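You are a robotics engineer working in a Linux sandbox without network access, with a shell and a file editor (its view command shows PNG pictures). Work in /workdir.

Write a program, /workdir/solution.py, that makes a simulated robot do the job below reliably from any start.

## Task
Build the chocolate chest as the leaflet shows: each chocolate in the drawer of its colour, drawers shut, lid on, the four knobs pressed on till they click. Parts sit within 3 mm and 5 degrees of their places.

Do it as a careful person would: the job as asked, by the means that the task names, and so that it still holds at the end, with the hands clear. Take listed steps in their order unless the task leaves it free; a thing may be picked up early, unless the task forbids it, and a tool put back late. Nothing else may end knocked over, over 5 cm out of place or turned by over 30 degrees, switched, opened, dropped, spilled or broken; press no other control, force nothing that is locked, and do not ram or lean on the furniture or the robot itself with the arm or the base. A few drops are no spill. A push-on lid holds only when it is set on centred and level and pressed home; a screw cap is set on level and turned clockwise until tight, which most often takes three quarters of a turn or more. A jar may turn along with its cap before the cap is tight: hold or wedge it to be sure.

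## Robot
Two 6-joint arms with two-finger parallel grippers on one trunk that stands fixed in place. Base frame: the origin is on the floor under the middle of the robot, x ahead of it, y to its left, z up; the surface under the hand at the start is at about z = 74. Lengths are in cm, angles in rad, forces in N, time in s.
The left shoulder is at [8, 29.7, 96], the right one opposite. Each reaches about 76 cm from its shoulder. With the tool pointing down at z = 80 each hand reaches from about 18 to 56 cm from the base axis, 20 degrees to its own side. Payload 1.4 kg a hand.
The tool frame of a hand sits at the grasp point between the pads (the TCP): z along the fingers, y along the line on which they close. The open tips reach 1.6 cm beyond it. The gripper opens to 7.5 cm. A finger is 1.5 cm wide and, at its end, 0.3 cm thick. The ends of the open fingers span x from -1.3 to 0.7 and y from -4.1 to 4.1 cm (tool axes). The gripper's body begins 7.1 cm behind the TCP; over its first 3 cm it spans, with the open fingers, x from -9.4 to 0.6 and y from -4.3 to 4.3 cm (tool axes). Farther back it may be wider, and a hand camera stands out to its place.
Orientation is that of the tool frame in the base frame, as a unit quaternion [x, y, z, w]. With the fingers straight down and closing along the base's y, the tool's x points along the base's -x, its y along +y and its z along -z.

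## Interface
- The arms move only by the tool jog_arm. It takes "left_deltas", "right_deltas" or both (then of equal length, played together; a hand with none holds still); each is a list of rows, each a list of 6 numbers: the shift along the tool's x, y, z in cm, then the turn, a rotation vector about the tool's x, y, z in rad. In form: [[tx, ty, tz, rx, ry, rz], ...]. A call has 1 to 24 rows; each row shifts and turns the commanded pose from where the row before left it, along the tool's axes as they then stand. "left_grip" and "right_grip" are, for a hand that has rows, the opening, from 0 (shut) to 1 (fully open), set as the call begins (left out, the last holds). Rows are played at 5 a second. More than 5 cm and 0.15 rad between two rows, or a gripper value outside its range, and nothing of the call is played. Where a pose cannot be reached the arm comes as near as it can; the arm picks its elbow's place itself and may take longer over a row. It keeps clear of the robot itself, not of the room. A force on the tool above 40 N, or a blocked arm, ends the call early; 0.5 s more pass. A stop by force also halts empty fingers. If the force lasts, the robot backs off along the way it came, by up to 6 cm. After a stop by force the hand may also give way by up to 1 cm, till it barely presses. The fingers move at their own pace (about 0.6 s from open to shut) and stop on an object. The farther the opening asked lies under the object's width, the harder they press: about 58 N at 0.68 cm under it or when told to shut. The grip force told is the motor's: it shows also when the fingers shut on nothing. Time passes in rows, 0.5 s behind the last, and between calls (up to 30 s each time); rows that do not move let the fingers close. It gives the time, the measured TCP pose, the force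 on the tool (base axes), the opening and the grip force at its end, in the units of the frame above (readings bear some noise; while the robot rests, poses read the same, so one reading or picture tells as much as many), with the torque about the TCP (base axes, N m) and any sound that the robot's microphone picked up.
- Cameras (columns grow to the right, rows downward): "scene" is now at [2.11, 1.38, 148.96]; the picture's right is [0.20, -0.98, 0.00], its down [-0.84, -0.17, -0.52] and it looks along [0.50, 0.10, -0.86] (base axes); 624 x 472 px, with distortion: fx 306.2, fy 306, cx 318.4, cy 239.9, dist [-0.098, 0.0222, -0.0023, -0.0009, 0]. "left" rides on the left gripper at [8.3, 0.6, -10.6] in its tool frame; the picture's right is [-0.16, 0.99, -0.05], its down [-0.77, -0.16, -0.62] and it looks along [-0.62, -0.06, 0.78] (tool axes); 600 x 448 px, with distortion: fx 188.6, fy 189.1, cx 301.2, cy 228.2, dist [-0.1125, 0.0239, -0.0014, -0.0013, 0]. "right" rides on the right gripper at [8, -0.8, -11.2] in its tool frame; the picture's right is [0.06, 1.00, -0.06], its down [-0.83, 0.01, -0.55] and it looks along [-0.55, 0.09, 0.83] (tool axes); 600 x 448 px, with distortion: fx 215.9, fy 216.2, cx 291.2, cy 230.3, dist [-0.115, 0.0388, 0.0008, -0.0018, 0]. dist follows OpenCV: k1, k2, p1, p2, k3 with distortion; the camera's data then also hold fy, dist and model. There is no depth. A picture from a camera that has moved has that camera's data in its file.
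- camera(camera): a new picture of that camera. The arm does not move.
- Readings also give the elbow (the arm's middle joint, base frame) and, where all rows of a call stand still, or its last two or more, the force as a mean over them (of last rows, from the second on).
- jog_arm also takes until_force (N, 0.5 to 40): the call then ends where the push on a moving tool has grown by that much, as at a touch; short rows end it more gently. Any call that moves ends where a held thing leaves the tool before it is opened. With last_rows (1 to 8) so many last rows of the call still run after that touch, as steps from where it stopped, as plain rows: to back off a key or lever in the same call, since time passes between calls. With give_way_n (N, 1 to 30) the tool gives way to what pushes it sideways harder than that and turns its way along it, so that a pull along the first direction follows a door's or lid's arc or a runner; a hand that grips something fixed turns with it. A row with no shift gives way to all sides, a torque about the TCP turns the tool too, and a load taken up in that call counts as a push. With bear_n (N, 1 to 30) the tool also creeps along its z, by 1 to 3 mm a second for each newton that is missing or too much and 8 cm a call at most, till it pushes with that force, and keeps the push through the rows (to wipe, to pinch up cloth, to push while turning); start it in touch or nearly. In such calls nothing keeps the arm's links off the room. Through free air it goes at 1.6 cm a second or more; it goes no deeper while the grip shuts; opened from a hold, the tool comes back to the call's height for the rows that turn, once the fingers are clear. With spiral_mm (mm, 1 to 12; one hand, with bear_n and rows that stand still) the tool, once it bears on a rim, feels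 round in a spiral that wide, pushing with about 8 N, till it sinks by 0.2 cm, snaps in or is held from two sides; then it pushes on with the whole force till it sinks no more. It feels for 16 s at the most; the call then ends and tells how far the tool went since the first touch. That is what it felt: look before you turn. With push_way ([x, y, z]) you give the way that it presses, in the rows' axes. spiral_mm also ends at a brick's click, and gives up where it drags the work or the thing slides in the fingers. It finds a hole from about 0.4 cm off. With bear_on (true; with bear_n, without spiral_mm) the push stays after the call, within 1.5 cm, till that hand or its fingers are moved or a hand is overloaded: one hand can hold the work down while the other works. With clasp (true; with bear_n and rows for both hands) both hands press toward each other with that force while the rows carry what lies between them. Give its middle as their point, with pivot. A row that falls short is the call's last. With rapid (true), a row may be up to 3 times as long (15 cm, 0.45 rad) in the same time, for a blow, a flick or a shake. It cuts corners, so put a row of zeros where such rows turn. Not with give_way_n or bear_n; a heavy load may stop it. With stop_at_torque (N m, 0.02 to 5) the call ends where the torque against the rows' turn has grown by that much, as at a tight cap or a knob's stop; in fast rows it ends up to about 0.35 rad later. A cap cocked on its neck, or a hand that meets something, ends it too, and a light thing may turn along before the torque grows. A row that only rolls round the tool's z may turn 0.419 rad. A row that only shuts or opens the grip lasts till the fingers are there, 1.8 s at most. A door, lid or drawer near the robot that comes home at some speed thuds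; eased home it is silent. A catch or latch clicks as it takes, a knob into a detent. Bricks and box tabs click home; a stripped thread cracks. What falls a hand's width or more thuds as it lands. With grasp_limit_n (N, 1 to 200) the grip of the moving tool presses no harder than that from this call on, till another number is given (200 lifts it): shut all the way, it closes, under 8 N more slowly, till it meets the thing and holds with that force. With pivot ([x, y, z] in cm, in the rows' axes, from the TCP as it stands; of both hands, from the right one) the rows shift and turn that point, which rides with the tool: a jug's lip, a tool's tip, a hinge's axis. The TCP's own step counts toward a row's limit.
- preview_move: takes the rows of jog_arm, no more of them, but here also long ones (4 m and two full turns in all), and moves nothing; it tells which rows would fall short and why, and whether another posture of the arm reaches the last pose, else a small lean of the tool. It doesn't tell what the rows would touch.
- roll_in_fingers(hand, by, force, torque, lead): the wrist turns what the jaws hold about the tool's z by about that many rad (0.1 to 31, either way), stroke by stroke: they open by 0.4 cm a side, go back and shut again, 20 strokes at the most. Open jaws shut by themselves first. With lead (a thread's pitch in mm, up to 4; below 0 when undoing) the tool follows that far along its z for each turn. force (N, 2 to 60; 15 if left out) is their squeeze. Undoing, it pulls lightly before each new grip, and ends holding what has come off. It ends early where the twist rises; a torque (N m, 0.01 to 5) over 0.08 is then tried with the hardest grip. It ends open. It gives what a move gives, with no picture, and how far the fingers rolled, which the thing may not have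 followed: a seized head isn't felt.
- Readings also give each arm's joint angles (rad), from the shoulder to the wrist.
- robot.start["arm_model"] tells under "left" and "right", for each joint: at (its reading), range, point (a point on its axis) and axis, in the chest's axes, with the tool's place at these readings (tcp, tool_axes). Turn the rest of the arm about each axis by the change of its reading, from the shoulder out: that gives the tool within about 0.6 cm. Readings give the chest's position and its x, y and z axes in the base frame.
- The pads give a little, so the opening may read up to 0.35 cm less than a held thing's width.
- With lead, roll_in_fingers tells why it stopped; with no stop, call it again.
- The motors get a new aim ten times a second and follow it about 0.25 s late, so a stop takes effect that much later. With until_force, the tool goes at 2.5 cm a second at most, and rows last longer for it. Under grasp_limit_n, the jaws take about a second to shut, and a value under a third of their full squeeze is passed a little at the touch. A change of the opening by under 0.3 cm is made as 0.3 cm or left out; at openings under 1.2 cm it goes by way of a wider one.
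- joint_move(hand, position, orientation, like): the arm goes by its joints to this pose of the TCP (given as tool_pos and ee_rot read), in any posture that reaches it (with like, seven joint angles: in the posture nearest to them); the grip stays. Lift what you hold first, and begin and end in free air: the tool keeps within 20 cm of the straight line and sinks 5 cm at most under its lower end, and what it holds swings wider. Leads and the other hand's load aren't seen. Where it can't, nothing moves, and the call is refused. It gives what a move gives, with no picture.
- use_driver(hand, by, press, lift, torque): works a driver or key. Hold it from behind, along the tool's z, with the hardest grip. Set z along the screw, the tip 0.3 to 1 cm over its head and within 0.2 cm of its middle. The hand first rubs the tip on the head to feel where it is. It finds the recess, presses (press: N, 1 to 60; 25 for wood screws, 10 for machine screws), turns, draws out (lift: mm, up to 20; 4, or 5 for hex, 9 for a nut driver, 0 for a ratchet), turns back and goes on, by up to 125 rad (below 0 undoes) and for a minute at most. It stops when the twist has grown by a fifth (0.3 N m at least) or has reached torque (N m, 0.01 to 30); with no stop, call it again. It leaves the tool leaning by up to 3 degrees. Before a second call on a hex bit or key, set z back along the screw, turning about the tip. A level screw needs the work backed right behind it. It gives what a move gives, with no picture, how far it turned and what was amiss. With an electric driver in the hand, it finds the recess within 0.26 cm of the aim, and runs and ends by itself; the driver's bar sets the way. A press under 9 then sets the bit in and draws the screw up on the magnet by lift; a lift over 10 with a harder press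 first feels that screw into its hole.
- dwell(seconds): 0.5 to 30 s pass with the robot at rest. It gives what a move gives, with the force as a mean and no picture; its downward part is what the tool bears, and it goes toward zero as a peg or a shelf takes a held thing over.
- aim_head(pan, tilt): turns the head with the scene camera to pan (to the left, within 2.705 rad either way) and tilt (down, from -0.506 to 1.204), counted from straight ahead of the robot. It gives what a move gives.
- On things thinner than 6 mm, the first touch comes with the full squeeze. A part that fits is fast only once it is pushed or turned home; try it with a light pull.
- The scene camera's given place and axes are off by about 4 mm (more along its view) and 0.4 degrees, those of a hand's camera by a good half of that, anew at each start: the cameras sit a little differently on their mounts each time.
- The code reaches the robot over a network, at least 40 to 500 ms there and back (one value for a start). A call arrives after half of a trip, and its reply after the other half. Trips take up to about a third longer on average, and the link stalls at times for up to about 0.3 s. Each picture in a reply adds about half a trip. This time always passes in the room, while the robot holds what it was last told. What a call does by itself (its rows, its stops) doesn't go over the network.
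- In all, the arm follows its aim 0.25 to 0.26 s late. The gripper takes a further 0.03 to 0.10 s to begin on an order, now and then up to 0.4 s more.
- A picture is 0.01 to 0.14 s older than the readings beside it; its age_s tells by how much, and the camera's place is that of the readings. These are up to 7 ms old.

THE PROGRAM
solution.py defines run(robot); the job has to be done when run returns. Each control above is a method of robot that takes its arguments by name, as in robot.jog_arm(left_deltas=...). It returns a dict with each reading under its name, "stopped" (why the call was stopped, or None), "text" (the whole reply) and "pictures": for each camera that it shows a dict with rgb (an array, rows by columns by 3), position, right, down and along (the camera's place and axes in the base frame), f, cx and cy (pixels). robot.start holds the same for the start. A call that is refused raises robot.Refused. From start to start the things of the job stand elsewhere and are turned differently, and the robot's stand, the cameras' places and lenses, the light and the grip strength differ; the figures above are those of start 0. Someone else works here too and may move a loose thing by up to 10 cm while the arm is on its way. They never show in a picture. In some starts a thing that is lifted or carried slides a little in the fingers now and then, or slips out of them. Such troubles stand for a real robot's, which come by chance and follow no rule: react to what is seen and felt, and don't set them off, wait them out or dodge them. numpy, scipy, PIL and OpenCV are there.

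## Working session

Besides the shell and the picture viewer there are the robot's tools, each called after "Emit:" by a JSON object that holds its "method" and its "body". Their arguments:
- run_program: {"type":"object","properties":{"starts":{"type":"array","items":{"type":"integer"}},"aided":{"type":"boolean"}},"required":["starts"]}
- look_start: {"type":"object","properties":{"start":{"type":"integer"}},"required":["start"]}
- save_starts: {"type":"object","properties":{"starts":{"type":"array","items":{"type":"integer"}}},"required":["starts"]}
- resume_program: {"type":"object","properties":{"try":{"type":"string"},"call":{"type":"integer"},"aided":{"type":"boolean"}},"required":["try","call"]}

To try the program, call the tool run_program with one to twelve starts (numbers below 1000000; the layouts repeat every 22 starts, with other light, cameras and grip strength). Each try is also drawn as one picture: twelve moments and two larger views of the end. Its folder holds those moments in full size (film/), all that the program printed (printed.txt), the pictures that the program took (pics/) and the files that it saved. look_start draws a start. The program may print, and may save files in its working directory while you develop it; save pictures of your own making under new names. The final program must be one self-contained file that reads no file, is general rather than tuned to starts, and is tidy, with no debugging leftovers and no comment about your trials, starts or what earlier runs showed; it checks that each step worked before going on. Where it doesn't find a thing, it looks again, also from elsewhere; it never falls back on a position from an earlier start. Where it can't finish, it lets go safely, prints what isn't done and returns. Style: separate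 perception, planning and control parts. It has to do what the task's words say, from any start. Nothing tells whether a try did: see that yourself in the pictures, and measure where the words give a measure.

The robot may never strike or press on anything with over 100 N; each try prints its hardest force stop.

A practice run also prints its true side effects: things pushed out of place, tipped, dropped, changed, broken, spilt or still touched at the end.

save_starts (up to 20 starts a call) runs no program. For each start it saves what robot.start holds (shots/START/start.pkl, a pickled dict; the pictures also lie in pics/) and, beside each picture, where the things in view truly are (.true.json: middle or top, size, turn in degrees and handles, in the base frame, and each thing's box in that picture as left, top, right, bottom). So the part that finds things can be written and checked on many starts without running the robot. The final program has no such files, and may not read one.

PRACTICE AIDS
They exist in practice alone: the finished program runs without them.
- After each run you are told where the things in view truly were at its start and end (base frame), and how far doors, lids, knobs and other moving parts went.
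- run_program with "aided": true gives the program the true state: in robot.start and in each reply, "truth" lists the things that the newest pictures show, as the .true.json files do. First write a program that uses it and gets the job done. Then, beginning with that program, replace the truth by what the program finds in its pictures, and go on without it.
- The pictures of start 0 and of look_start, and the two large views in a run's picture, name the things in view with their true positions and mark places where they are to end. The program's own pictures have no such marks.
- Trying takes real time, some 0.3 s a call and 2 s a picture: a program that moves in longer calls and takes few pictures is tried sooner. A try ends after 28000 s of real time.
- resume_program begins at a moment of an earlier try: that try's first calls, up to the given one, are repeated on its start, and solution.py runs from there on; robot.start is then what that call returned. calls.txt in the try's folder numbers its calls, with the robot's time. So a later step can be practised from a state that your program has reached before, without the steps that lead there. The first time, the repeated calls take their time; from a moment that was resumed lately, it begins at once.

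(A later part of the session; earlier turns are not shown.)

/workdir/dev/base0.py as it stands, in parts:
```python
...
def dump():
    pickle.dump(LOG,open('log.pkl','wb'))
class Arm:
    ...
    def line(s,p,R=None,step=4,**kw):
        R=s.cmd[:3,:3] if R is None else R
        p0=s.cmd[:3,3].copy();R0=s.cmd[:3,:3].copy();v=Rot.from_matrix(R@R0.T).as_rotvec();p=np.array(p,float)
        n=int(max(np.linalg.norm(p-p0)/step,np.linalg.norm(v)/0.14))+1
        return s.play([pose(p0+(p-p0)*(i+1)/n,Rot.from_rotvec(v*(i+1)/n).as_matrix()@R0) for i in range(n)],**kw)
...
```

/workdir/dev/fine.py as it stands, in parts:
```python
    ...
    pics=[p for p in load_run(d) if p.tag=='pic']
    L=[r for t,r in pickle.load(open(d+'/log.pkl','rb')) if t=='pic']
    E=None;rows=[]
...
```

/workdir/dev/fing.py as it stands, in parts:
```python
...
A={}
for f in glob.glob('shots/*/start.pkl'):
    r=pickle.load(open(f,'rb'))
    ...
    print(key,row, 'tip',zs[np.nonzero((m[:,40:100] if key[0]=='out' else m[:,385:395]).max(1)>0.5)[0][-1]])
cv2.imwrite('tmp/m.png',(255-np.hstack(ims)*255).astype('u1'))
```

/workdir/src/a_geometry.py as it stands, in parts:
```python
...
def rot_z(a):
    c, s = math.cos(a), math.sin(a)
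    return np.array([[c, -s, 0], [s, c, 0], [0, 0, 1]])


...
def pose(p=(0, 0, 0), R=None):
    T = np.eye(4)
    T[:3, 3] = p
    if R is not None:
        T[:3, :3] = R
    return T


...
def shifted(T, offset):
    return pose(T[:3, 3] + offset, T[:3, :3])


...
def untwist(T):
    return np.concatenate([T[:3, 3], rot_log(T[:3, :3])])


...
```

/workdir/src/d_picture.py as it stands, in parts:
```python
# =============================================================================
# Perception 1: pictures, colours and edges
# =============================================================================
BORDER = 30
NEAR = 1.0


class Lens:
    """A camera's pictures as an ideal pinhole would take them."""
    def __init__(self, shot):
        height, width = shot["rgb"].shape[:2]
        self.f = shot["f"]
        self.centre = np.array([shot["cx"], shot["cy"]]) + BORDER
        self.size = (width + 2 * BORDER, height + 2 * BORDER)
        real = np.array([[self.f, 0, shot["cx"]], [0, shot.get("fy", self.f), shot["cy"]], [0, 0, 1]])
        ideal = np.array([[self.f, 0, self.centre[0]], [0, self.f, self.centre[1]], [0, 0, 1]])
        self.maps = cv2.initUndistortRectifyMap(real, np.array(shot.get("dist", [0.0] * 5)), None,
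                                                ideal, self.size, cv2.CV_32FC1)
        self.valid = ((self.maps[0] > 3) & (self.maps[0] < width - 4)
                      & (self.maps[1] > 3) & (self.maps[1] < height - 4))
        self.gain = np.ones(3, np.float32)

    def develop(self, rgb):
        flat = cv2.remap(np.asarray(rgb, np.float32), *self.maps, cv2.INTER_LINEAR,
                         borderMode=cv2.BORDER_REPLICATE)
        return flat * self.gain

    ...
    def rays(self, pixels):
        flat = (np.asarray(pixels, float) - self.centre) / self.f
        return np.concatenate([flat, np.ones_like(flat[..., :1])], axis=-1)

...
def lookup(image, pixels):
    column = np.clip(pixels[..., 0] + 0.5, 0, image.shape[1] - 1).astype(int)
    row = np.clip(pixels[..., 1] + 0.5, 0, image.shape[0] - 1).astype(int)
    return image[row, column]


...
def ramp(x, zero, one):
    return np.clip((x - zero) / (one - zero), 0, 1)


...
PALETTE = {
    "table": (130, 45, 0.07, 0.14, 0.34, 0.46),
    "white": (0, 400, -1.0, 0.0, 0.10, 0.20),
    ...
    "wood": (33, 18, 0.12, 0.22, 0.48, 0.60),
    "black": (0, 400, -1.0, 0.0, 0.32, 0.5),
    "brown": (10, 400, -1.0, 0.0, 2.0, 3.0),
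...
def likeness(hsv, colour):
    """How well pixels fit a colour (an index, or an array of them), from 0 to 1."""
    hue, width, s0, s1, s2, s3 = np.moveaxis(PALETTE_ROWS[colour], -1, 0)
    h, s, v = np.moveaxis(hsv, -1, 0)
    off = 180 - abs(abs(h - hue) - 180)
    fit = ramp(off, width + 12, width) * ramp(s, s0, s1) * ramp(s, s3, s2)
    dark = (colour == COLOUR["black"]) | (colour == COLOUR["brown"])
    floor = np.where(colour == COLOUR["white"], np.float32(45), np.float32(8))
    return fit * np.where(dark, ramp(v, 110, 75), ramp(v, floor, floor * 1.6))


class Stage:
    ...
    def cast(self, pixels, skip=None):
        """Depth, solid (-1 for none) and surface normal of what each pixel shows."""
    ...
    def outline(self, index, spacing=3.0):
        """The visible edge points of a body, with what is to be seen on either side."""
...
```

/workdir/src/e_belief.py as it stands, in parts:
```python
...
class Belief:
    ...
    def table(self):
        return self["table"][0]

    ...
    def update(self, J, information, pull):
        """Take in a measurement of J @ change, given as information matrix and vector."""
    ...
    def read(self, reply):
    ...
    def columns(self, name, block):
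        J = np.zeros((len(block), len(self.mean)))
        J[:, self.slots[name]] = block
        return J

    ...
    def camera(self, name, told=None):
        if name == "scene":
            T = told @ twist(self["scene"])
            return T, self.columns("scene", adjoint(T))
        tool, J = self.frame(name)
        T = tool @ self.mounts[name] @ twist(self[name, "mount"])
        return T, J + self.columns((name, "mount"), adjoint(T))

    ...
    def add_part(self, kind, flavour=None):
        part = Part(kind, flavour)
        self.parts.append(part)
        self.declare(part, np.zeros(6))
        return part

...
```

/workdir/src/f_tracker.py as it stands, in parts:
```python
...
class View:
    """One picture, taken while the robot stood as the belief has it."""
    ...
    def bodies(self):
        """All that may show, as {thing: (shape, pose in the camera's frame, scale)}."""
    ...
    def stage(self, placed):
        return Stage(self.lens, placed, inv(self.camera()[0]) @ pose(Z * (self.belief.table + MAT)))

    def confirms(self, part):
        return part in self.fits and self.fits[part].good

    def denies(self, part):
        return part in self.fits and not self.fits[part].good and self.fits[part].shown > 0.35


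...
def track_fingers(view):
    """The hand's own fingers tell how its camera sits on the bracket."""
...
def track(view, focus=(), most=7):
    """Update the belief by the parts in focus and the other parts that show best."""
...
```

```bash
cd /workdir && python3 - <<'E'
p='/workdir/src/d_picture.py';s=open(p).read()
s=s.replace('''    def develop(self, rgb):''','''    def balance(self, rgb):
        """Take out the colour cast, by the green of the table."""
        pixels = cv2.blur(np.asarray(rgb, np.float32), (5, 5))[::4, ::4].reshape(-1, 3) + 1
        tint = np.log(pixels[:, ::2] / pixels[:, 1:2])
        green = ((tint.sum(axis=1) < -0.2) & (abs(tint[:, 0] + 0.32) < 0.28) & (tint[:, 1] < 0.05)
                 & (pixels[:, 1] > 50))
        if green.sum() > 100:
            red, blue = np.exp(TABLE_TINT - np.median(tint[green], axis=0))
            self.gain = np.array([red, 1, blue], np.float32)

    def develop(self, rgb):''')
s=s.replace("NEAR = 1.0\n","NEAR = 1.0\nTABLE_TINT = np.array([-0.2, -0.15])\n")
s=s.replace("        self.gain = np.ones(3, np.float32)\n","        self.gain = np.ones(3, np.float32)\n        self.balance(shot[\"rgb\"])\n")
open(p,'w').write(s)
E
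cat > dev/lib2.py <<'E'
import os
os.environ['OPENBLAS_NUM_THREADS']='1'
import pickle,glob,json,time,sys
for f in sorted(glob.glob('/workdir/src/*.py')): exec(compile(open(f).read(),f,'exec'))
exec(compile(open('/workdir/dev/aid.py').read(),'/workdir/dev/aid.py','exec'))
E
cat > dev/aid.py <<'E'
np.set_printoptions(precision=2,suppress=True,linewidth=200)
def parse_truth(tr):
    out=[]
    for t in tr:
        n=t['name'];w=n.split()
        k={'chest carcass':'carcass','gold divider':'divider','white shelf insert':'shelf','gold bow lid':'lid','gold drawer knob':'knob'}.get(n)
        if 'paper drawer' in n:k=w[0]+' drawer'
        if 'foil chocolate' in n:k=w[0]+' chocolate'
        if not k:continue
        T=pose([*t['centre'][:2],t['foot_top_z'][0]],rot_z(rad(t['yaw'])))
        if 'drawer' in k:T=T@pose([0,0.25,0])
        out.append((k,T,t))
    return out
def truth_scale(tr):
    ref={'carcass':[15,9.25,9.06],'shelf':[12.15,6.43,3.8],'lid':[13.75,8.0,3.18]}
    a=b=0
    for k,T,t in parse_truth(tr):
        if k in ref:a+=np.dot(ref[k],t['size']);b+=np.dot(ref[k],ref[k])
    return a/b
def overlay(view,zoom=2,focus=None,size=None):
    v=cv2.resize(np.clip(view.image[...,::-1],0,255).astype('u1'),None,fx=zoom,fy=zoom,interpolation=cv2.INTER_CUBIC)
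    placed=view.bodies();st=view.stage(list(placed.values()));c=view.lens.centre
    for i,k in enumerate(placed):
        if isinstance(k,tuple):continue
        o=st.outline(i,5/zoom+1)
        if k is focus and len(o.pixels):c=o.pixels.mean(0)
        col=(255,255,0) if view.confirms(k) else (0,0,255) if k in view.fits else (0,255,255)
        for u in o.pixels:
            u=np.round((u+.5)*zoom-.5).astype(int);v[u[1]:u[1]+1+(zoom>2),u[0]:u[0]+1+(zoom>2)]=col
    if size:
        x0,y0=(np.clip(c-size/2,0,np.array(view.lens.size)-size)*zoom).astype(int);v=v[y0:y0+int(size*zoom),x0:x0+int(size*zoom)]
    return np.ascontiguousarray(v[::-1,::-1] if view.name!='scene' else v)
def grid(ims,cols,f):
    H=max(i.shape[0] for i in ims);W=max(i.shape[1] for i in ims);M=np.zeros((-(-len(ims)//cols)*H,cols*W,3),'u1')
    for k,i in enumerate(ims): M[k//cols*H:k//cols*H+i.shape[0],k%cols*W:k%cols*W+i.shape[1]]=i
    cv2.imwrite(f,M)
E
cat > dev/replay.py <<'E'
exec(open('/workdir/dev/lib2.py').read())
d=sys.argv[1];show=list(map(int,sys.argv[2:]))
L=pickle.load(open(d+'/log.pkl','rb'));start=L[0][1]
B=Belief(start);lens={c:Lens(p) for c,p in start['pictures'].items()}
rng=np.random.default_rng(0);stats={};n=0;ims=[];t0=time.time();home={}
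for t,r in L[1:]:
    if t in('jog','jm'):B.read(r);continue
    c,shot=list(r['pictures'].items())[0];tr=parse_truth(r['truth'])
    for k,T,_ in tr:
        same=[p for p in B.parts if p.name==k and (k!='knob' or norm(home[p][:2,3]-T[:2,3])<2)]
        if not same or norm(home[same[0]][:2,3]-T[:2,3])>1.5:
            p=same[0] if same else B.add_part(*k.split()[::-1]);home[p]=T
            l=pose([*(T[:2,3]+rng.normal(size=2)*0.3),0.65*(k=='divider')],T[:3,:3]@rot_z(rng.normal()*0.05));B.put(p,None,l,np.array([1,1,0,0,0,.1])+(k=='divider')*np.array([0,0,.05,.04,.04,0]))
            if k=='divider':q=B.add_part('stand');B.put(q,None,shifted(T,-Z*T[2,3]),np.zeros(6))
    v=View(B,c,lens[c],shot);C0=v.camera()[0]
    if c!='scene' and n%4==0:track_fingers(v)
    track(v,most=17 if c=='scene' else 7)
    e=untwist(inv(C0)@v.camera()[0])
    bad=[(p.name,round(f.support,2),round(float(f.fill),2),round(f.shown,2)) for p,f in v.fits.items() if isinstance(p,Part) and v.denies(p)]
    if n<8 or bad:print(n,c,(e*([10]*3+[1000]*3)).round(),sum(f.good for f in v.fits.values()),str(bad).replace('np.float64',''))
    for p,f in v.fits.items():
        if f.shown>0.3 or not isinstance(p,Part):stats.setdefault((c=='scene',getattr(p,'kind','fingers')),[]).append((f.support,f.fill,f.good))
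    if n in show:ims.append(overlay(v))
    n+=1
print('time',(time.time()-t0)/n)
for k,a in sorted(stats.items()):a=np.array(a,float);print(k,len(a),np.percentile(a[:,0],[5,50]),np.percentile(a[:,1],[5,50]),a[:,2].mean().round(2))
print('scale',B.scale,truth_scale(r['truth']),'table',B.table,tr[0][1][2,3],'scene',B['scene'])
print([(p.name[:9],((B.pose(p)-home[p])[:2,3]*10).round().tolist()) for p in home])
for h in HANDS:print(h,*[(k,(B[h,k]*(1000 if k not in('base','mount') else np.array([10]*3+[1000]*3))).round()) for k in('offset','play','sag','base','mount')])
if ims:grid(ims,2,'tmp/m.png')
E
python3 dev/replay.py runs/008_start143 2 4
```

```text
0 scene [ 0.  0. -0. -0.  1.  1.] 13 [('knob', (0.9), 0.49, (1.0)), ('knob', (1.0), 0.47, (1.0)), ('knob', (1.0), 0.4, (1.0))]
1 scene [-1. -0.  1.  2.  1. -0.] 14 [('knob', (1.0), 0.41, (1.0)), ('knob', (1.0), 0.37, (1.0))]
2 scene [-0. -1. -2.  1. -0. -1.] 13 [('knob', (0.94), 0.5, (1.0)), ('knob', (0.89), 0.43, (1.0)), ('knob', (0.75), 0.4, (1.0))]
3 left [ -4.  -8.  12. -45.  20.  20.] 4 []
4 left [  0.   4.   0. -23. -17. -16.] 4 []
5 left [-1.  0. -0. 14.  4.  4.] 6 [('lid', (0.52), 0.3, (1.0))]
6 left [ 0. -0.  1. -1.  1.  1.] 1 []
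7 left [ 1.  0. -0. -2.  1.  1.] 5 [('green drawer', (0.39), 0.72, (0.97))]
9 left [ 1. -0. -0.  0.  1.  1.] 5 [('green drawer', (0.39), 0.68, (0.83))]
11 left [-0.  0.  0.  1. -0.  0.] 4 [('lid', (0.25), 0.26, (1.0))]
13 left [ 1. -0. -0.  1. -1.  2.] 5 [('lid', (0.55), 0.19, (0.38))]
15 left [-0.  0.  0.  0. -1.  0.] 6 [('lid', (0.21), 0.23, (0.48))]
16 left [ 0. -0.  0. -2.  0.  1.] 4 [('shelf', (0.43), 1.0, (0.54))]
17 left [ 1. -0.  0.  1.  1.  1.] 5 [('lid', (0.62), 0.34, (0.94))]
19 left [-0. -0. -0.  2.  0. -0.] 3 [('green drawer', (0.49), 0.63, (0.52)), ('lid', (0.18), 0.29, (1.0)), ('purple drawer', (0.51), 0.59, (0.59))]
21 left [-0. -0. -1.  0. -2.  0.] 6 [('green drawer', (0.34), 0.67, (0.72))]
23 left [ 0. -0. -0. -0. -1.  1.] 6 [('green drawer', (0.45), 0.69, (0.86))]
27 left [ 0.  0. -0.  0.  1.  2.] 6 [('lid', (0.51), 0.29, (0.81))]
28 left [ 1.  0. -0. -3.  2.  0.] 7 [('purple drawer', (0.68), 0.5, (0.53))]
29 left [ 0.  0. -0. -1. -1.  1.] 5 [('green drawer', (0.44), 0.72, (1.0))]
30 left [ 0. -0. -0.  1.  0.  1.] 5 [('green drawer', (0.35), 0.76, (0.62))]
31 left [-1.  0.  3. -2. -6. -2.] 3 [('purple drawer', (0.28), 0.72, (1.0)), ('purple chocolate', (0.17), 0.63, (1.0))]
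32 left [ 0. -0. -0.  1.  0.  0.] 6 [('lid', (0.3), 0.3, (1.0))]
34 left [-0.  0.  0. -0.  0. -0.] 6 [('lid', (0.23), 0.22, (0.61))]
43 right [ 0. -0. -0.  1. -0. -0.] 5 [('shelf', (0.43), 0.99, (0.62))]
52 left [-0. -0.  0.  0. -2. -2.] 2 [('lid', (0.46), 0.28, (1.0))]
53 left [-0.  0.  0. -0. -0.  0.] 1 [('lid', (0.27), 0.25, (1.0))]
54 left [-0.  0.  0. -0. -0. -0.] 1 [('lid', (0.35), 0.27, (1.0))]
55 left [ 1.  0. -0. -0.  2.  2.] 1 [('lid', (0.37), 0.26, (1.0))]
56 left [-0. -0.  0.  0. -1. -1.] 3 [('lid', (0.66), 0.4, (1.0))]
57 left [ 0.  0.  0. -1. -0.  1.] 1 [('lid', (0.66), 0.4, (1.0))]
58 left [-1. -0.  0.  1. -2. -3.] 2 [('lid', (0.26), 0.26, (1.0))]
59 left [-2. -0.  1.  0. -6. -7.] 4 [('lid', (0.59), 0.4, (1.0))]
60 left [ 0.  0. -0.  0.  2.  2.] 2 [('lid', (0.45), 0.32, (1.0))]
61 left [ 0. -0. -0.  0.  0. -0.] 1 [('lid', (0.39), 0.27, (1.0))]
62 left [0. 0. 0. 0. 0. 0.] 0 [('lid', (0.6), 0.35, (1.0)), ('knob', (0.91), 0.49, (1.0))]
63 left [0. 0. 0. 0. 0. 0.] 0 [('lid', (0.58), 0.31, (1.0)), ('knob', (0.37), 0.47, (1.0))]
time 0.1350526112776536
(False, 'carcass') 35 [0.74 0.91] [0.9  0.95] 1.0
(False, 'chocolate') 42 [0.82 0.96] [0.6  0.75] 0.98
(False, 'divider') 20 [0.7  0.93] [0.8  0.91] 1.0
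(False, 'drawer') 106 [0.44 0.73] [0.66 0.86] 0.91
(False, 'fingers') 15 [0.68 0.97] [0.76 0.8 ] 1.0
(False, 'knob') 23 [0.68 0.95] [0.49 0.54] 0.91
(False, 'lid') 22 [0.21 0.46] [0.22 0.29] 0.05
(False, 'shelf') 34 [0.43 0.65] [0.99 1.  ] 0.91
(True, 'carcass') 4 [0.55 0.63] [0.84 0.86] 1.0
(True, 'chocolate') 13 [0.84 1.  ] [0.58 0.84] 1.0
(True, 'divider') 3 [0.88 0.91] [0.74 0.8 ] 1.0
(True, 'drawer') 13 [0.68 0.74] [0.61 0.72] 1.0
(True, 'knob') 12 [0.82 0.97] [0.38 0.48] 0.33
(True, 'lid') 3 [0.86 0.88] [0.66 0.69] 1.0
(True, 'shelf') 3 [0.9  0.91] [0.99 1.  ] 1.0
scale 1.032463915126272 1.0353463642495988 table 74.60860195086912 74.7 scene [-0.33  0.06 -0.23  0.01  0.   -0.  ]
[('carcass', [2.0, 2.0]), ('divider', [1.0, 1.0]), ('shelf', [1.0, 1.0]), ('lid', [3.0, 1.0]), ('blue draw', [1.0, 2.0]), ('blue choc', [2.0, 1.0]), ('green dra', [1.0, 2.0]), ('green cho', [2.0, 1.0]), ('purple dr', [1.0, 2.0]), ('purple ch', [4.0, 2.0]), ('red drawe', [2.0, 1.0]), ('red choco', [1.0, 1.0]), ('knob', [3.0, -0.0]), ('knob', [2.0, 2.0]), ('knob', [2.0, 2.0]), ('knob', [2.0, 3.0])]
left ('offset', array([-7., 18.,  0., 53., 37., 43.])) ('play', array([-3., -1., -1.,  1., -1., -1.])) ('sag', array([ 0.,  1.,  3.,  4.,  3., -1.])) ('base', array([ 12.,  -1.,  -7.,  -4., -25.,   0.])) ('mount', array([-1., -1., -0., -3.,  1., -3.]))
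right ('offset', array([ -2.,  12.,  13., -18.,   9.,  -8.])) ('play', array([-3., -1., -1., -1., -1., -1.])) ('sag', array([ 0.,  1.,  1., -0.,  2., -0.])) ('base', array([ -1.,   1.,  -1.,  -6., -25.,   0.])) ('mount', array([-1.,  2.,  1., -3.,  2.,  1.]))
```

```bash
cd /workdir && cat > dev/cols.py <<'E'
exec(open('/workdir/dev/lib2.py').read())
data=[]
for f in sorted(glob.glob('shots/*/start.pkl')):
    start=pickle.load(open(f,'rb'));d=os.path.dirname(f)
    B=Belief(start);seen=set()
    for c in ('scene','left','right'):
        j=json.load(open(glob.glob(d+'/pics/*%s.true.json'%c)[0]));j=j if isinstance(j,list) else j['things']
        for k,T,t in parse_truth(j):
            key=(k,round(T[0,3]),round(T[1,3]))
            if key in seen:continue
            seen.add(key);p=B.add_part(*k.split()[::-1])
            B.put(p,None,shifted(T,Z*(0.65*(k=='divider')-T[2,3])),ON_TABLE*0.05)
            if k=='divider':B.put(B.add_part('stand'),None,shifted(T,-Z*T[2,3]),np.zeros(6))
            if len(seen)==1:B.update(B.columns('table',[[1]]),np.eye(1)*400,400*(T[2,3]-B['table']))
    for c in ('scene','left','right'):
        shot=start['pictures'][c];v=View(B,c,Lens(shot),shot);track(v,most=17)
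        if sum(f.good for f in v.fits.values())<3:continue
        placed=v.bodies();st=v.stage(list(placed.values()));keys=list(placed)
        px=np.random.default_rng(0).uniform([0,0],v.lens.size,(40000,2));px=px[lookup(v.lens.valid,px)]
        sh=st.cast(px)[1];b=st.body[sh];ok=(b>=0)&(b<len(B.parts))|(np.arange(len(b))<1500)
        px=px[ok];sh=sh[ok];col=st.colours[sh];ok=np.ones(len(px),bool)
        for dd in ((1.3,0),(0,1.3),(-1.3,0),(0,-1.3)):ok&=st.colours[st.cast(px+dd)[1]]==col
        C=v.camera()[0];r=v.lens.rays(px)@C[:3,:3].T;w=C[:3,3]+r*((B.table-C[2,3])/r[:,2:])
        ok&=(sh>=0)|((r[:,2]<0)&(w[:,0]>30)&(w[:,0]<60)&(w[:,1]>-20)&(w[:,1]<45))
        hsv=lookup(v.hsv,px[ok]);data.append((d,c,hsv,col[ok],[getattr(keys[i],'kind','robot') if i>=0 else 'table' for i in st.body[sh[ok]]],v.lens.gain))
pickle.dump(data,open('tmp/cols.pkl','wb'));print(len(data))
E
time python3 dev/cols.py; cat > dev/cols2.py <<'E'
exec(open('/workdir/dev/lib2.py').read())
D=pickle.load(open('tmp/cols.pkl','rb'))
cols={0:(90,160,90),1:(0,0,0),2:(200,120,255),3:(0,190,220),4:(0,0,255),5:(0,255,0),6:(255,120,0),7:(200,0,140),8:(40,80,130)}
im=np.full((900,1500,3),255,'u1');rng=np.random.default_rng(0)
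for d,c,hsv,col,kind,g in D:
    for k in cols:
        a=hsv[col==k];a=a[rng.permutation(len(a))[:40]]
        for h,s,v in a:
            cv2.circle(im,(int((h+15)%360*2.5),int(450-s*440)),1,cols[k],-1)
            ox,oy={0:(0,890),5:(0,890),2:(300,890),4:(300,890),3:(600,890),8:(600,890),6:(900,890),7:(1200,890),1:(950,450)}[k]
            cv2.circle(im,(int(ox+v),int(oy-s*420)),1,cols[k],-1)
for s in np.arange(0,1.01,.2):cv2.line(im,(0,int(450-s*440)),(900,int(450-s*440)),(200,200,200));cv2.line(im,(0,int(890-s*420)),(1500,int(890-s*420)),(200,200,200));cv2.line(im,(950,int(450-s*420)),(1250,int(450-s*420)),(200,200,200))
for h in range(0,360,30):cv2.putText(im,str(h),(int((h+15)*2.5),12),0,.4,(0,0,0));cv2.line(im,(int((h+15)*2.5),0),(int((h+15)*2.5),450),(200,200,200))
cv2.imwrite('tmp/m.png',im)
print(np.percentile([g for *_,g in D],[0,5,50,95,100],axis=0).T)
E
python3 dev/cols2.py
```

```text
144
[[0.89 0.9  0.98 1.09 1.15]
 [1.   1.   1.   1.   1.  ]
 [0.86 0.92 1.01 1.14 1.26]]
real	0m43.595s
user	0m41.227s
sys	0m0.355s
```

View /workdir/tmp/m.png

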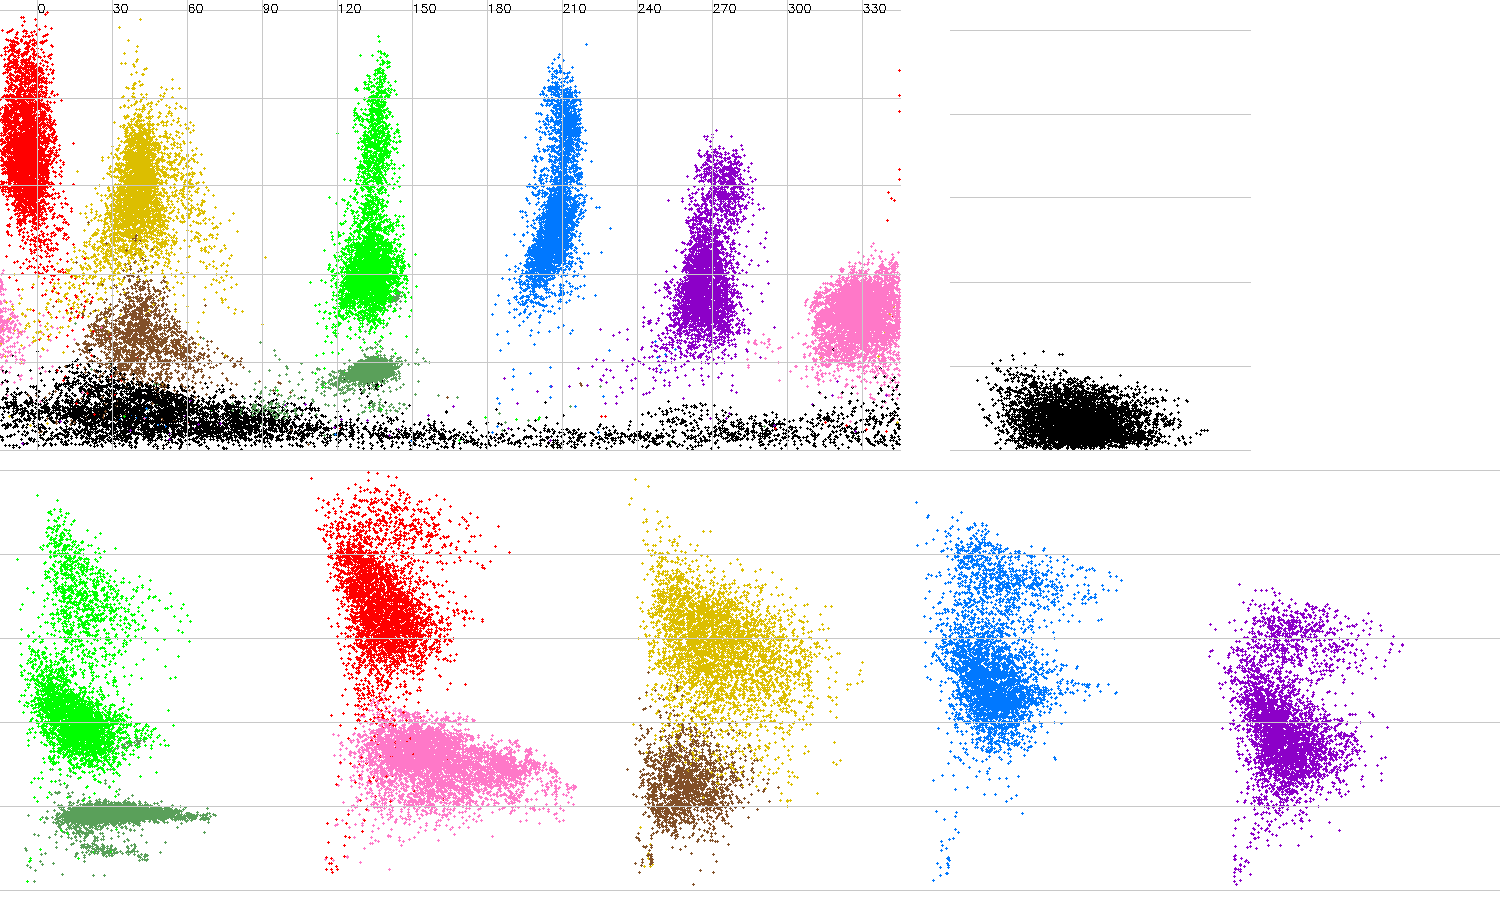

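```bash
cd /workdir && python3 - <<'E'
p='/workdir/src/d_picture.py';s=open(p).read()
a=s.index('    "table": (130');b=s.index('    "black": (0')
s=s[:a]+'''    "table": (133, 24, 0.07, 0.12, 0.24, 0.31),
    "white": (0, 400, -1.0, 0.0, 0.13, 0.22),
    "pink": (335, 26, 0.11, 0.19, 0.45, 0.53),
    "gold": (45, 18, 0.30, 0.44, 2.0, 3.0),
    "red": (356, 14, 0.42, 0.52, 2.0, 3.0),
    "green": (133, 22, 0.23, 0.31, 2.0, 3.0),
    "blue": (206, 18, 0.22, 0.33, 2.0, 3.0),
    "purple": (268, 22, 0.14, 0.24, 2.0, 3.0),
    "wood": (42, 25, 0.10, 0.17, 0.38, 0.48),
'''+s[b:]
s=s.replace('''    off = 180 - abs(abs(h - hue) - 180)
''','''    off = 180 - abs(abs(h - hue) - 180)
    s = s * (1 + (colour == COLOUR["white"]) * 0.55 * ramp(abs(h - 133), 80, 20))
''')
s=s.replace("return fit * np.where(dark, ramp(v, 110, 75), ramp(v, floor, floor * 1.6))","return (fit * np.where(dark, ramp(v, 110, 75), ramp(v, floor, floor * 1.6))).astype(\"f4\")")
s=s.replace("np.float32(45), np.float32(8))","np.float32(35), np.float32(8))")
open(p,'w').write(s)
E
python3 dev/replay.py runs/008_start143 11 21 | cut -c1-200 | tail -32
```

```text
52 left [-1. -0. -0.  2. -1. -3.] 2 [('lid', (0.56), 0.33, (1.0))]
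53 left [ 0.  0.  0. -0. -0.  0.] 1 [('lid', (0.43), 0.29, (1.0))]
54 left [-0.  0. -0. -0.  0. -0.] 1 [('lid', (0.49), 0.3, (1.0))]
55 left [ 1.  0. -0. -0.  2.  2.] 1 [('lid', (0.39), 0.31, (1.0))]
56 left [-0. -0.  0. -0. -2. -2.] 2 [('lid', (0.6), 0.41, (1.0)), ('knob', (0.33), 0.44, (1.0))]
57 left [-0. -0.  0. -0. -4. -2.] 1 [('lid', (0.61), 0.41, (1.0))]
58 left [-0. -0.  0. -0. -2. -1.] 1 [('lid', (0.3), 0.29, (1.0)), ('knob', (0.14), 0.45, (1.0))]
59 left [-2. -0.  1.  0. -5. -8.] 3 [('lid', (0.51), 0.42, (1.0)), ('knob', (0.29), 0.49, (1.0))]
60 left [-0.  0.  1. -2. -4. -1.] 2 [('lid', (0.59), 0.36, (1.0))]
61 left [-0. -0. -0.  0. -0. -0.] 1 [('lid', (0.44), 0.26, (1.0))]
62 left [ 0. -0. -0.  1.  3.  1.] 1 [('lid', (0.48), 0.35, (1.0))]
63 left [ 0. -0. -0.  0.  1.  0.] 1 [('lid', (0.53), 0.32, (1.0))]
time 0.14177020879892202
(False, 'carcass') 35 [0.74 0.91] [0.91 0.96] 1.0
(False, 'chocolate') 42 [0.88 0.97] [0.66 0.79] 0.98
(False, 'divider') 20 [0.52 0.93] [0.89 0.96] 0.95
(False, 'drawer') 106 [0.55 0.78] [0.85 0.95] 0.99
(False, 'fingers') 15 [0.68 0.97] [0.76 0.8 ] 1.0
(False, 'knob') 23 [0.29 0.98] [0.45 0.65] 0.87
(False, 'lid') 22 [0.19 0.46] [0.24 0.32] 0.05
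(False, 'shelf') 34 [0.46 0.68] [0.97 0.99] 0.94
(True, 'carcass') 4 [0.57 0.62] [0.86 0.87] 1.0
(True, 'chocolate') 13 [0.87 1.  ] [0.64 0.9 ] 1.0
(True, 'divider') 3 [0.88 0.97] [0.81 0.88] 1.0
(True, 'drawer') 13 [0.68 0.79] [0.82 0.87] 1.0
(True, 'knob') 12 [0.8 1. ] [0.51 0.63] 0.92
(True, 'lid') 3 [0.91 0.91] [0.75 0.76] 1.0
(True, 'shelf') 3 [0.91 0.92] [0.97 0.98] 1.0
scale 1.0337878326083956 1.0353463642495988 table 74.52478920016736 74.7 scene [-0.3  -0.03 -0.21  0.    0.   -0.  ]
[('carcass', [3.0, 2.0]), ('divider', [2.0, 2.0]), ('shelf', [2.0, 1.0]), ('lid', [3.0, 1.0]), ('blue draw', [3.0, 2.0]), ('blue choc', [2.0, 1.0]), ('green dra', [2.0, 2.0]), ('green cho', [3.0, 1.0]
left ('offset', array([-7., 16.,  0., 54., 37., 44.])) ('play', array([-2., -1., -1.,  0., -1., -1.])) ('sag', array([0., 1., 2., 4., 3., 0.])) ('base', array([ 13.,  -0.,  -7.,  -4., -24.,   0.])) ('
right ('offset', array([ -2.,  12.,  13., -18.,   8.,  -8.])) ('play', array([-3., -1., -1., -1., -1., -1.])) ('sag', array([ 0.,  1.,  1., -0.,  2., -0.])) ('base', array([ -1.,   1.,  -2.,  -6., -25
```

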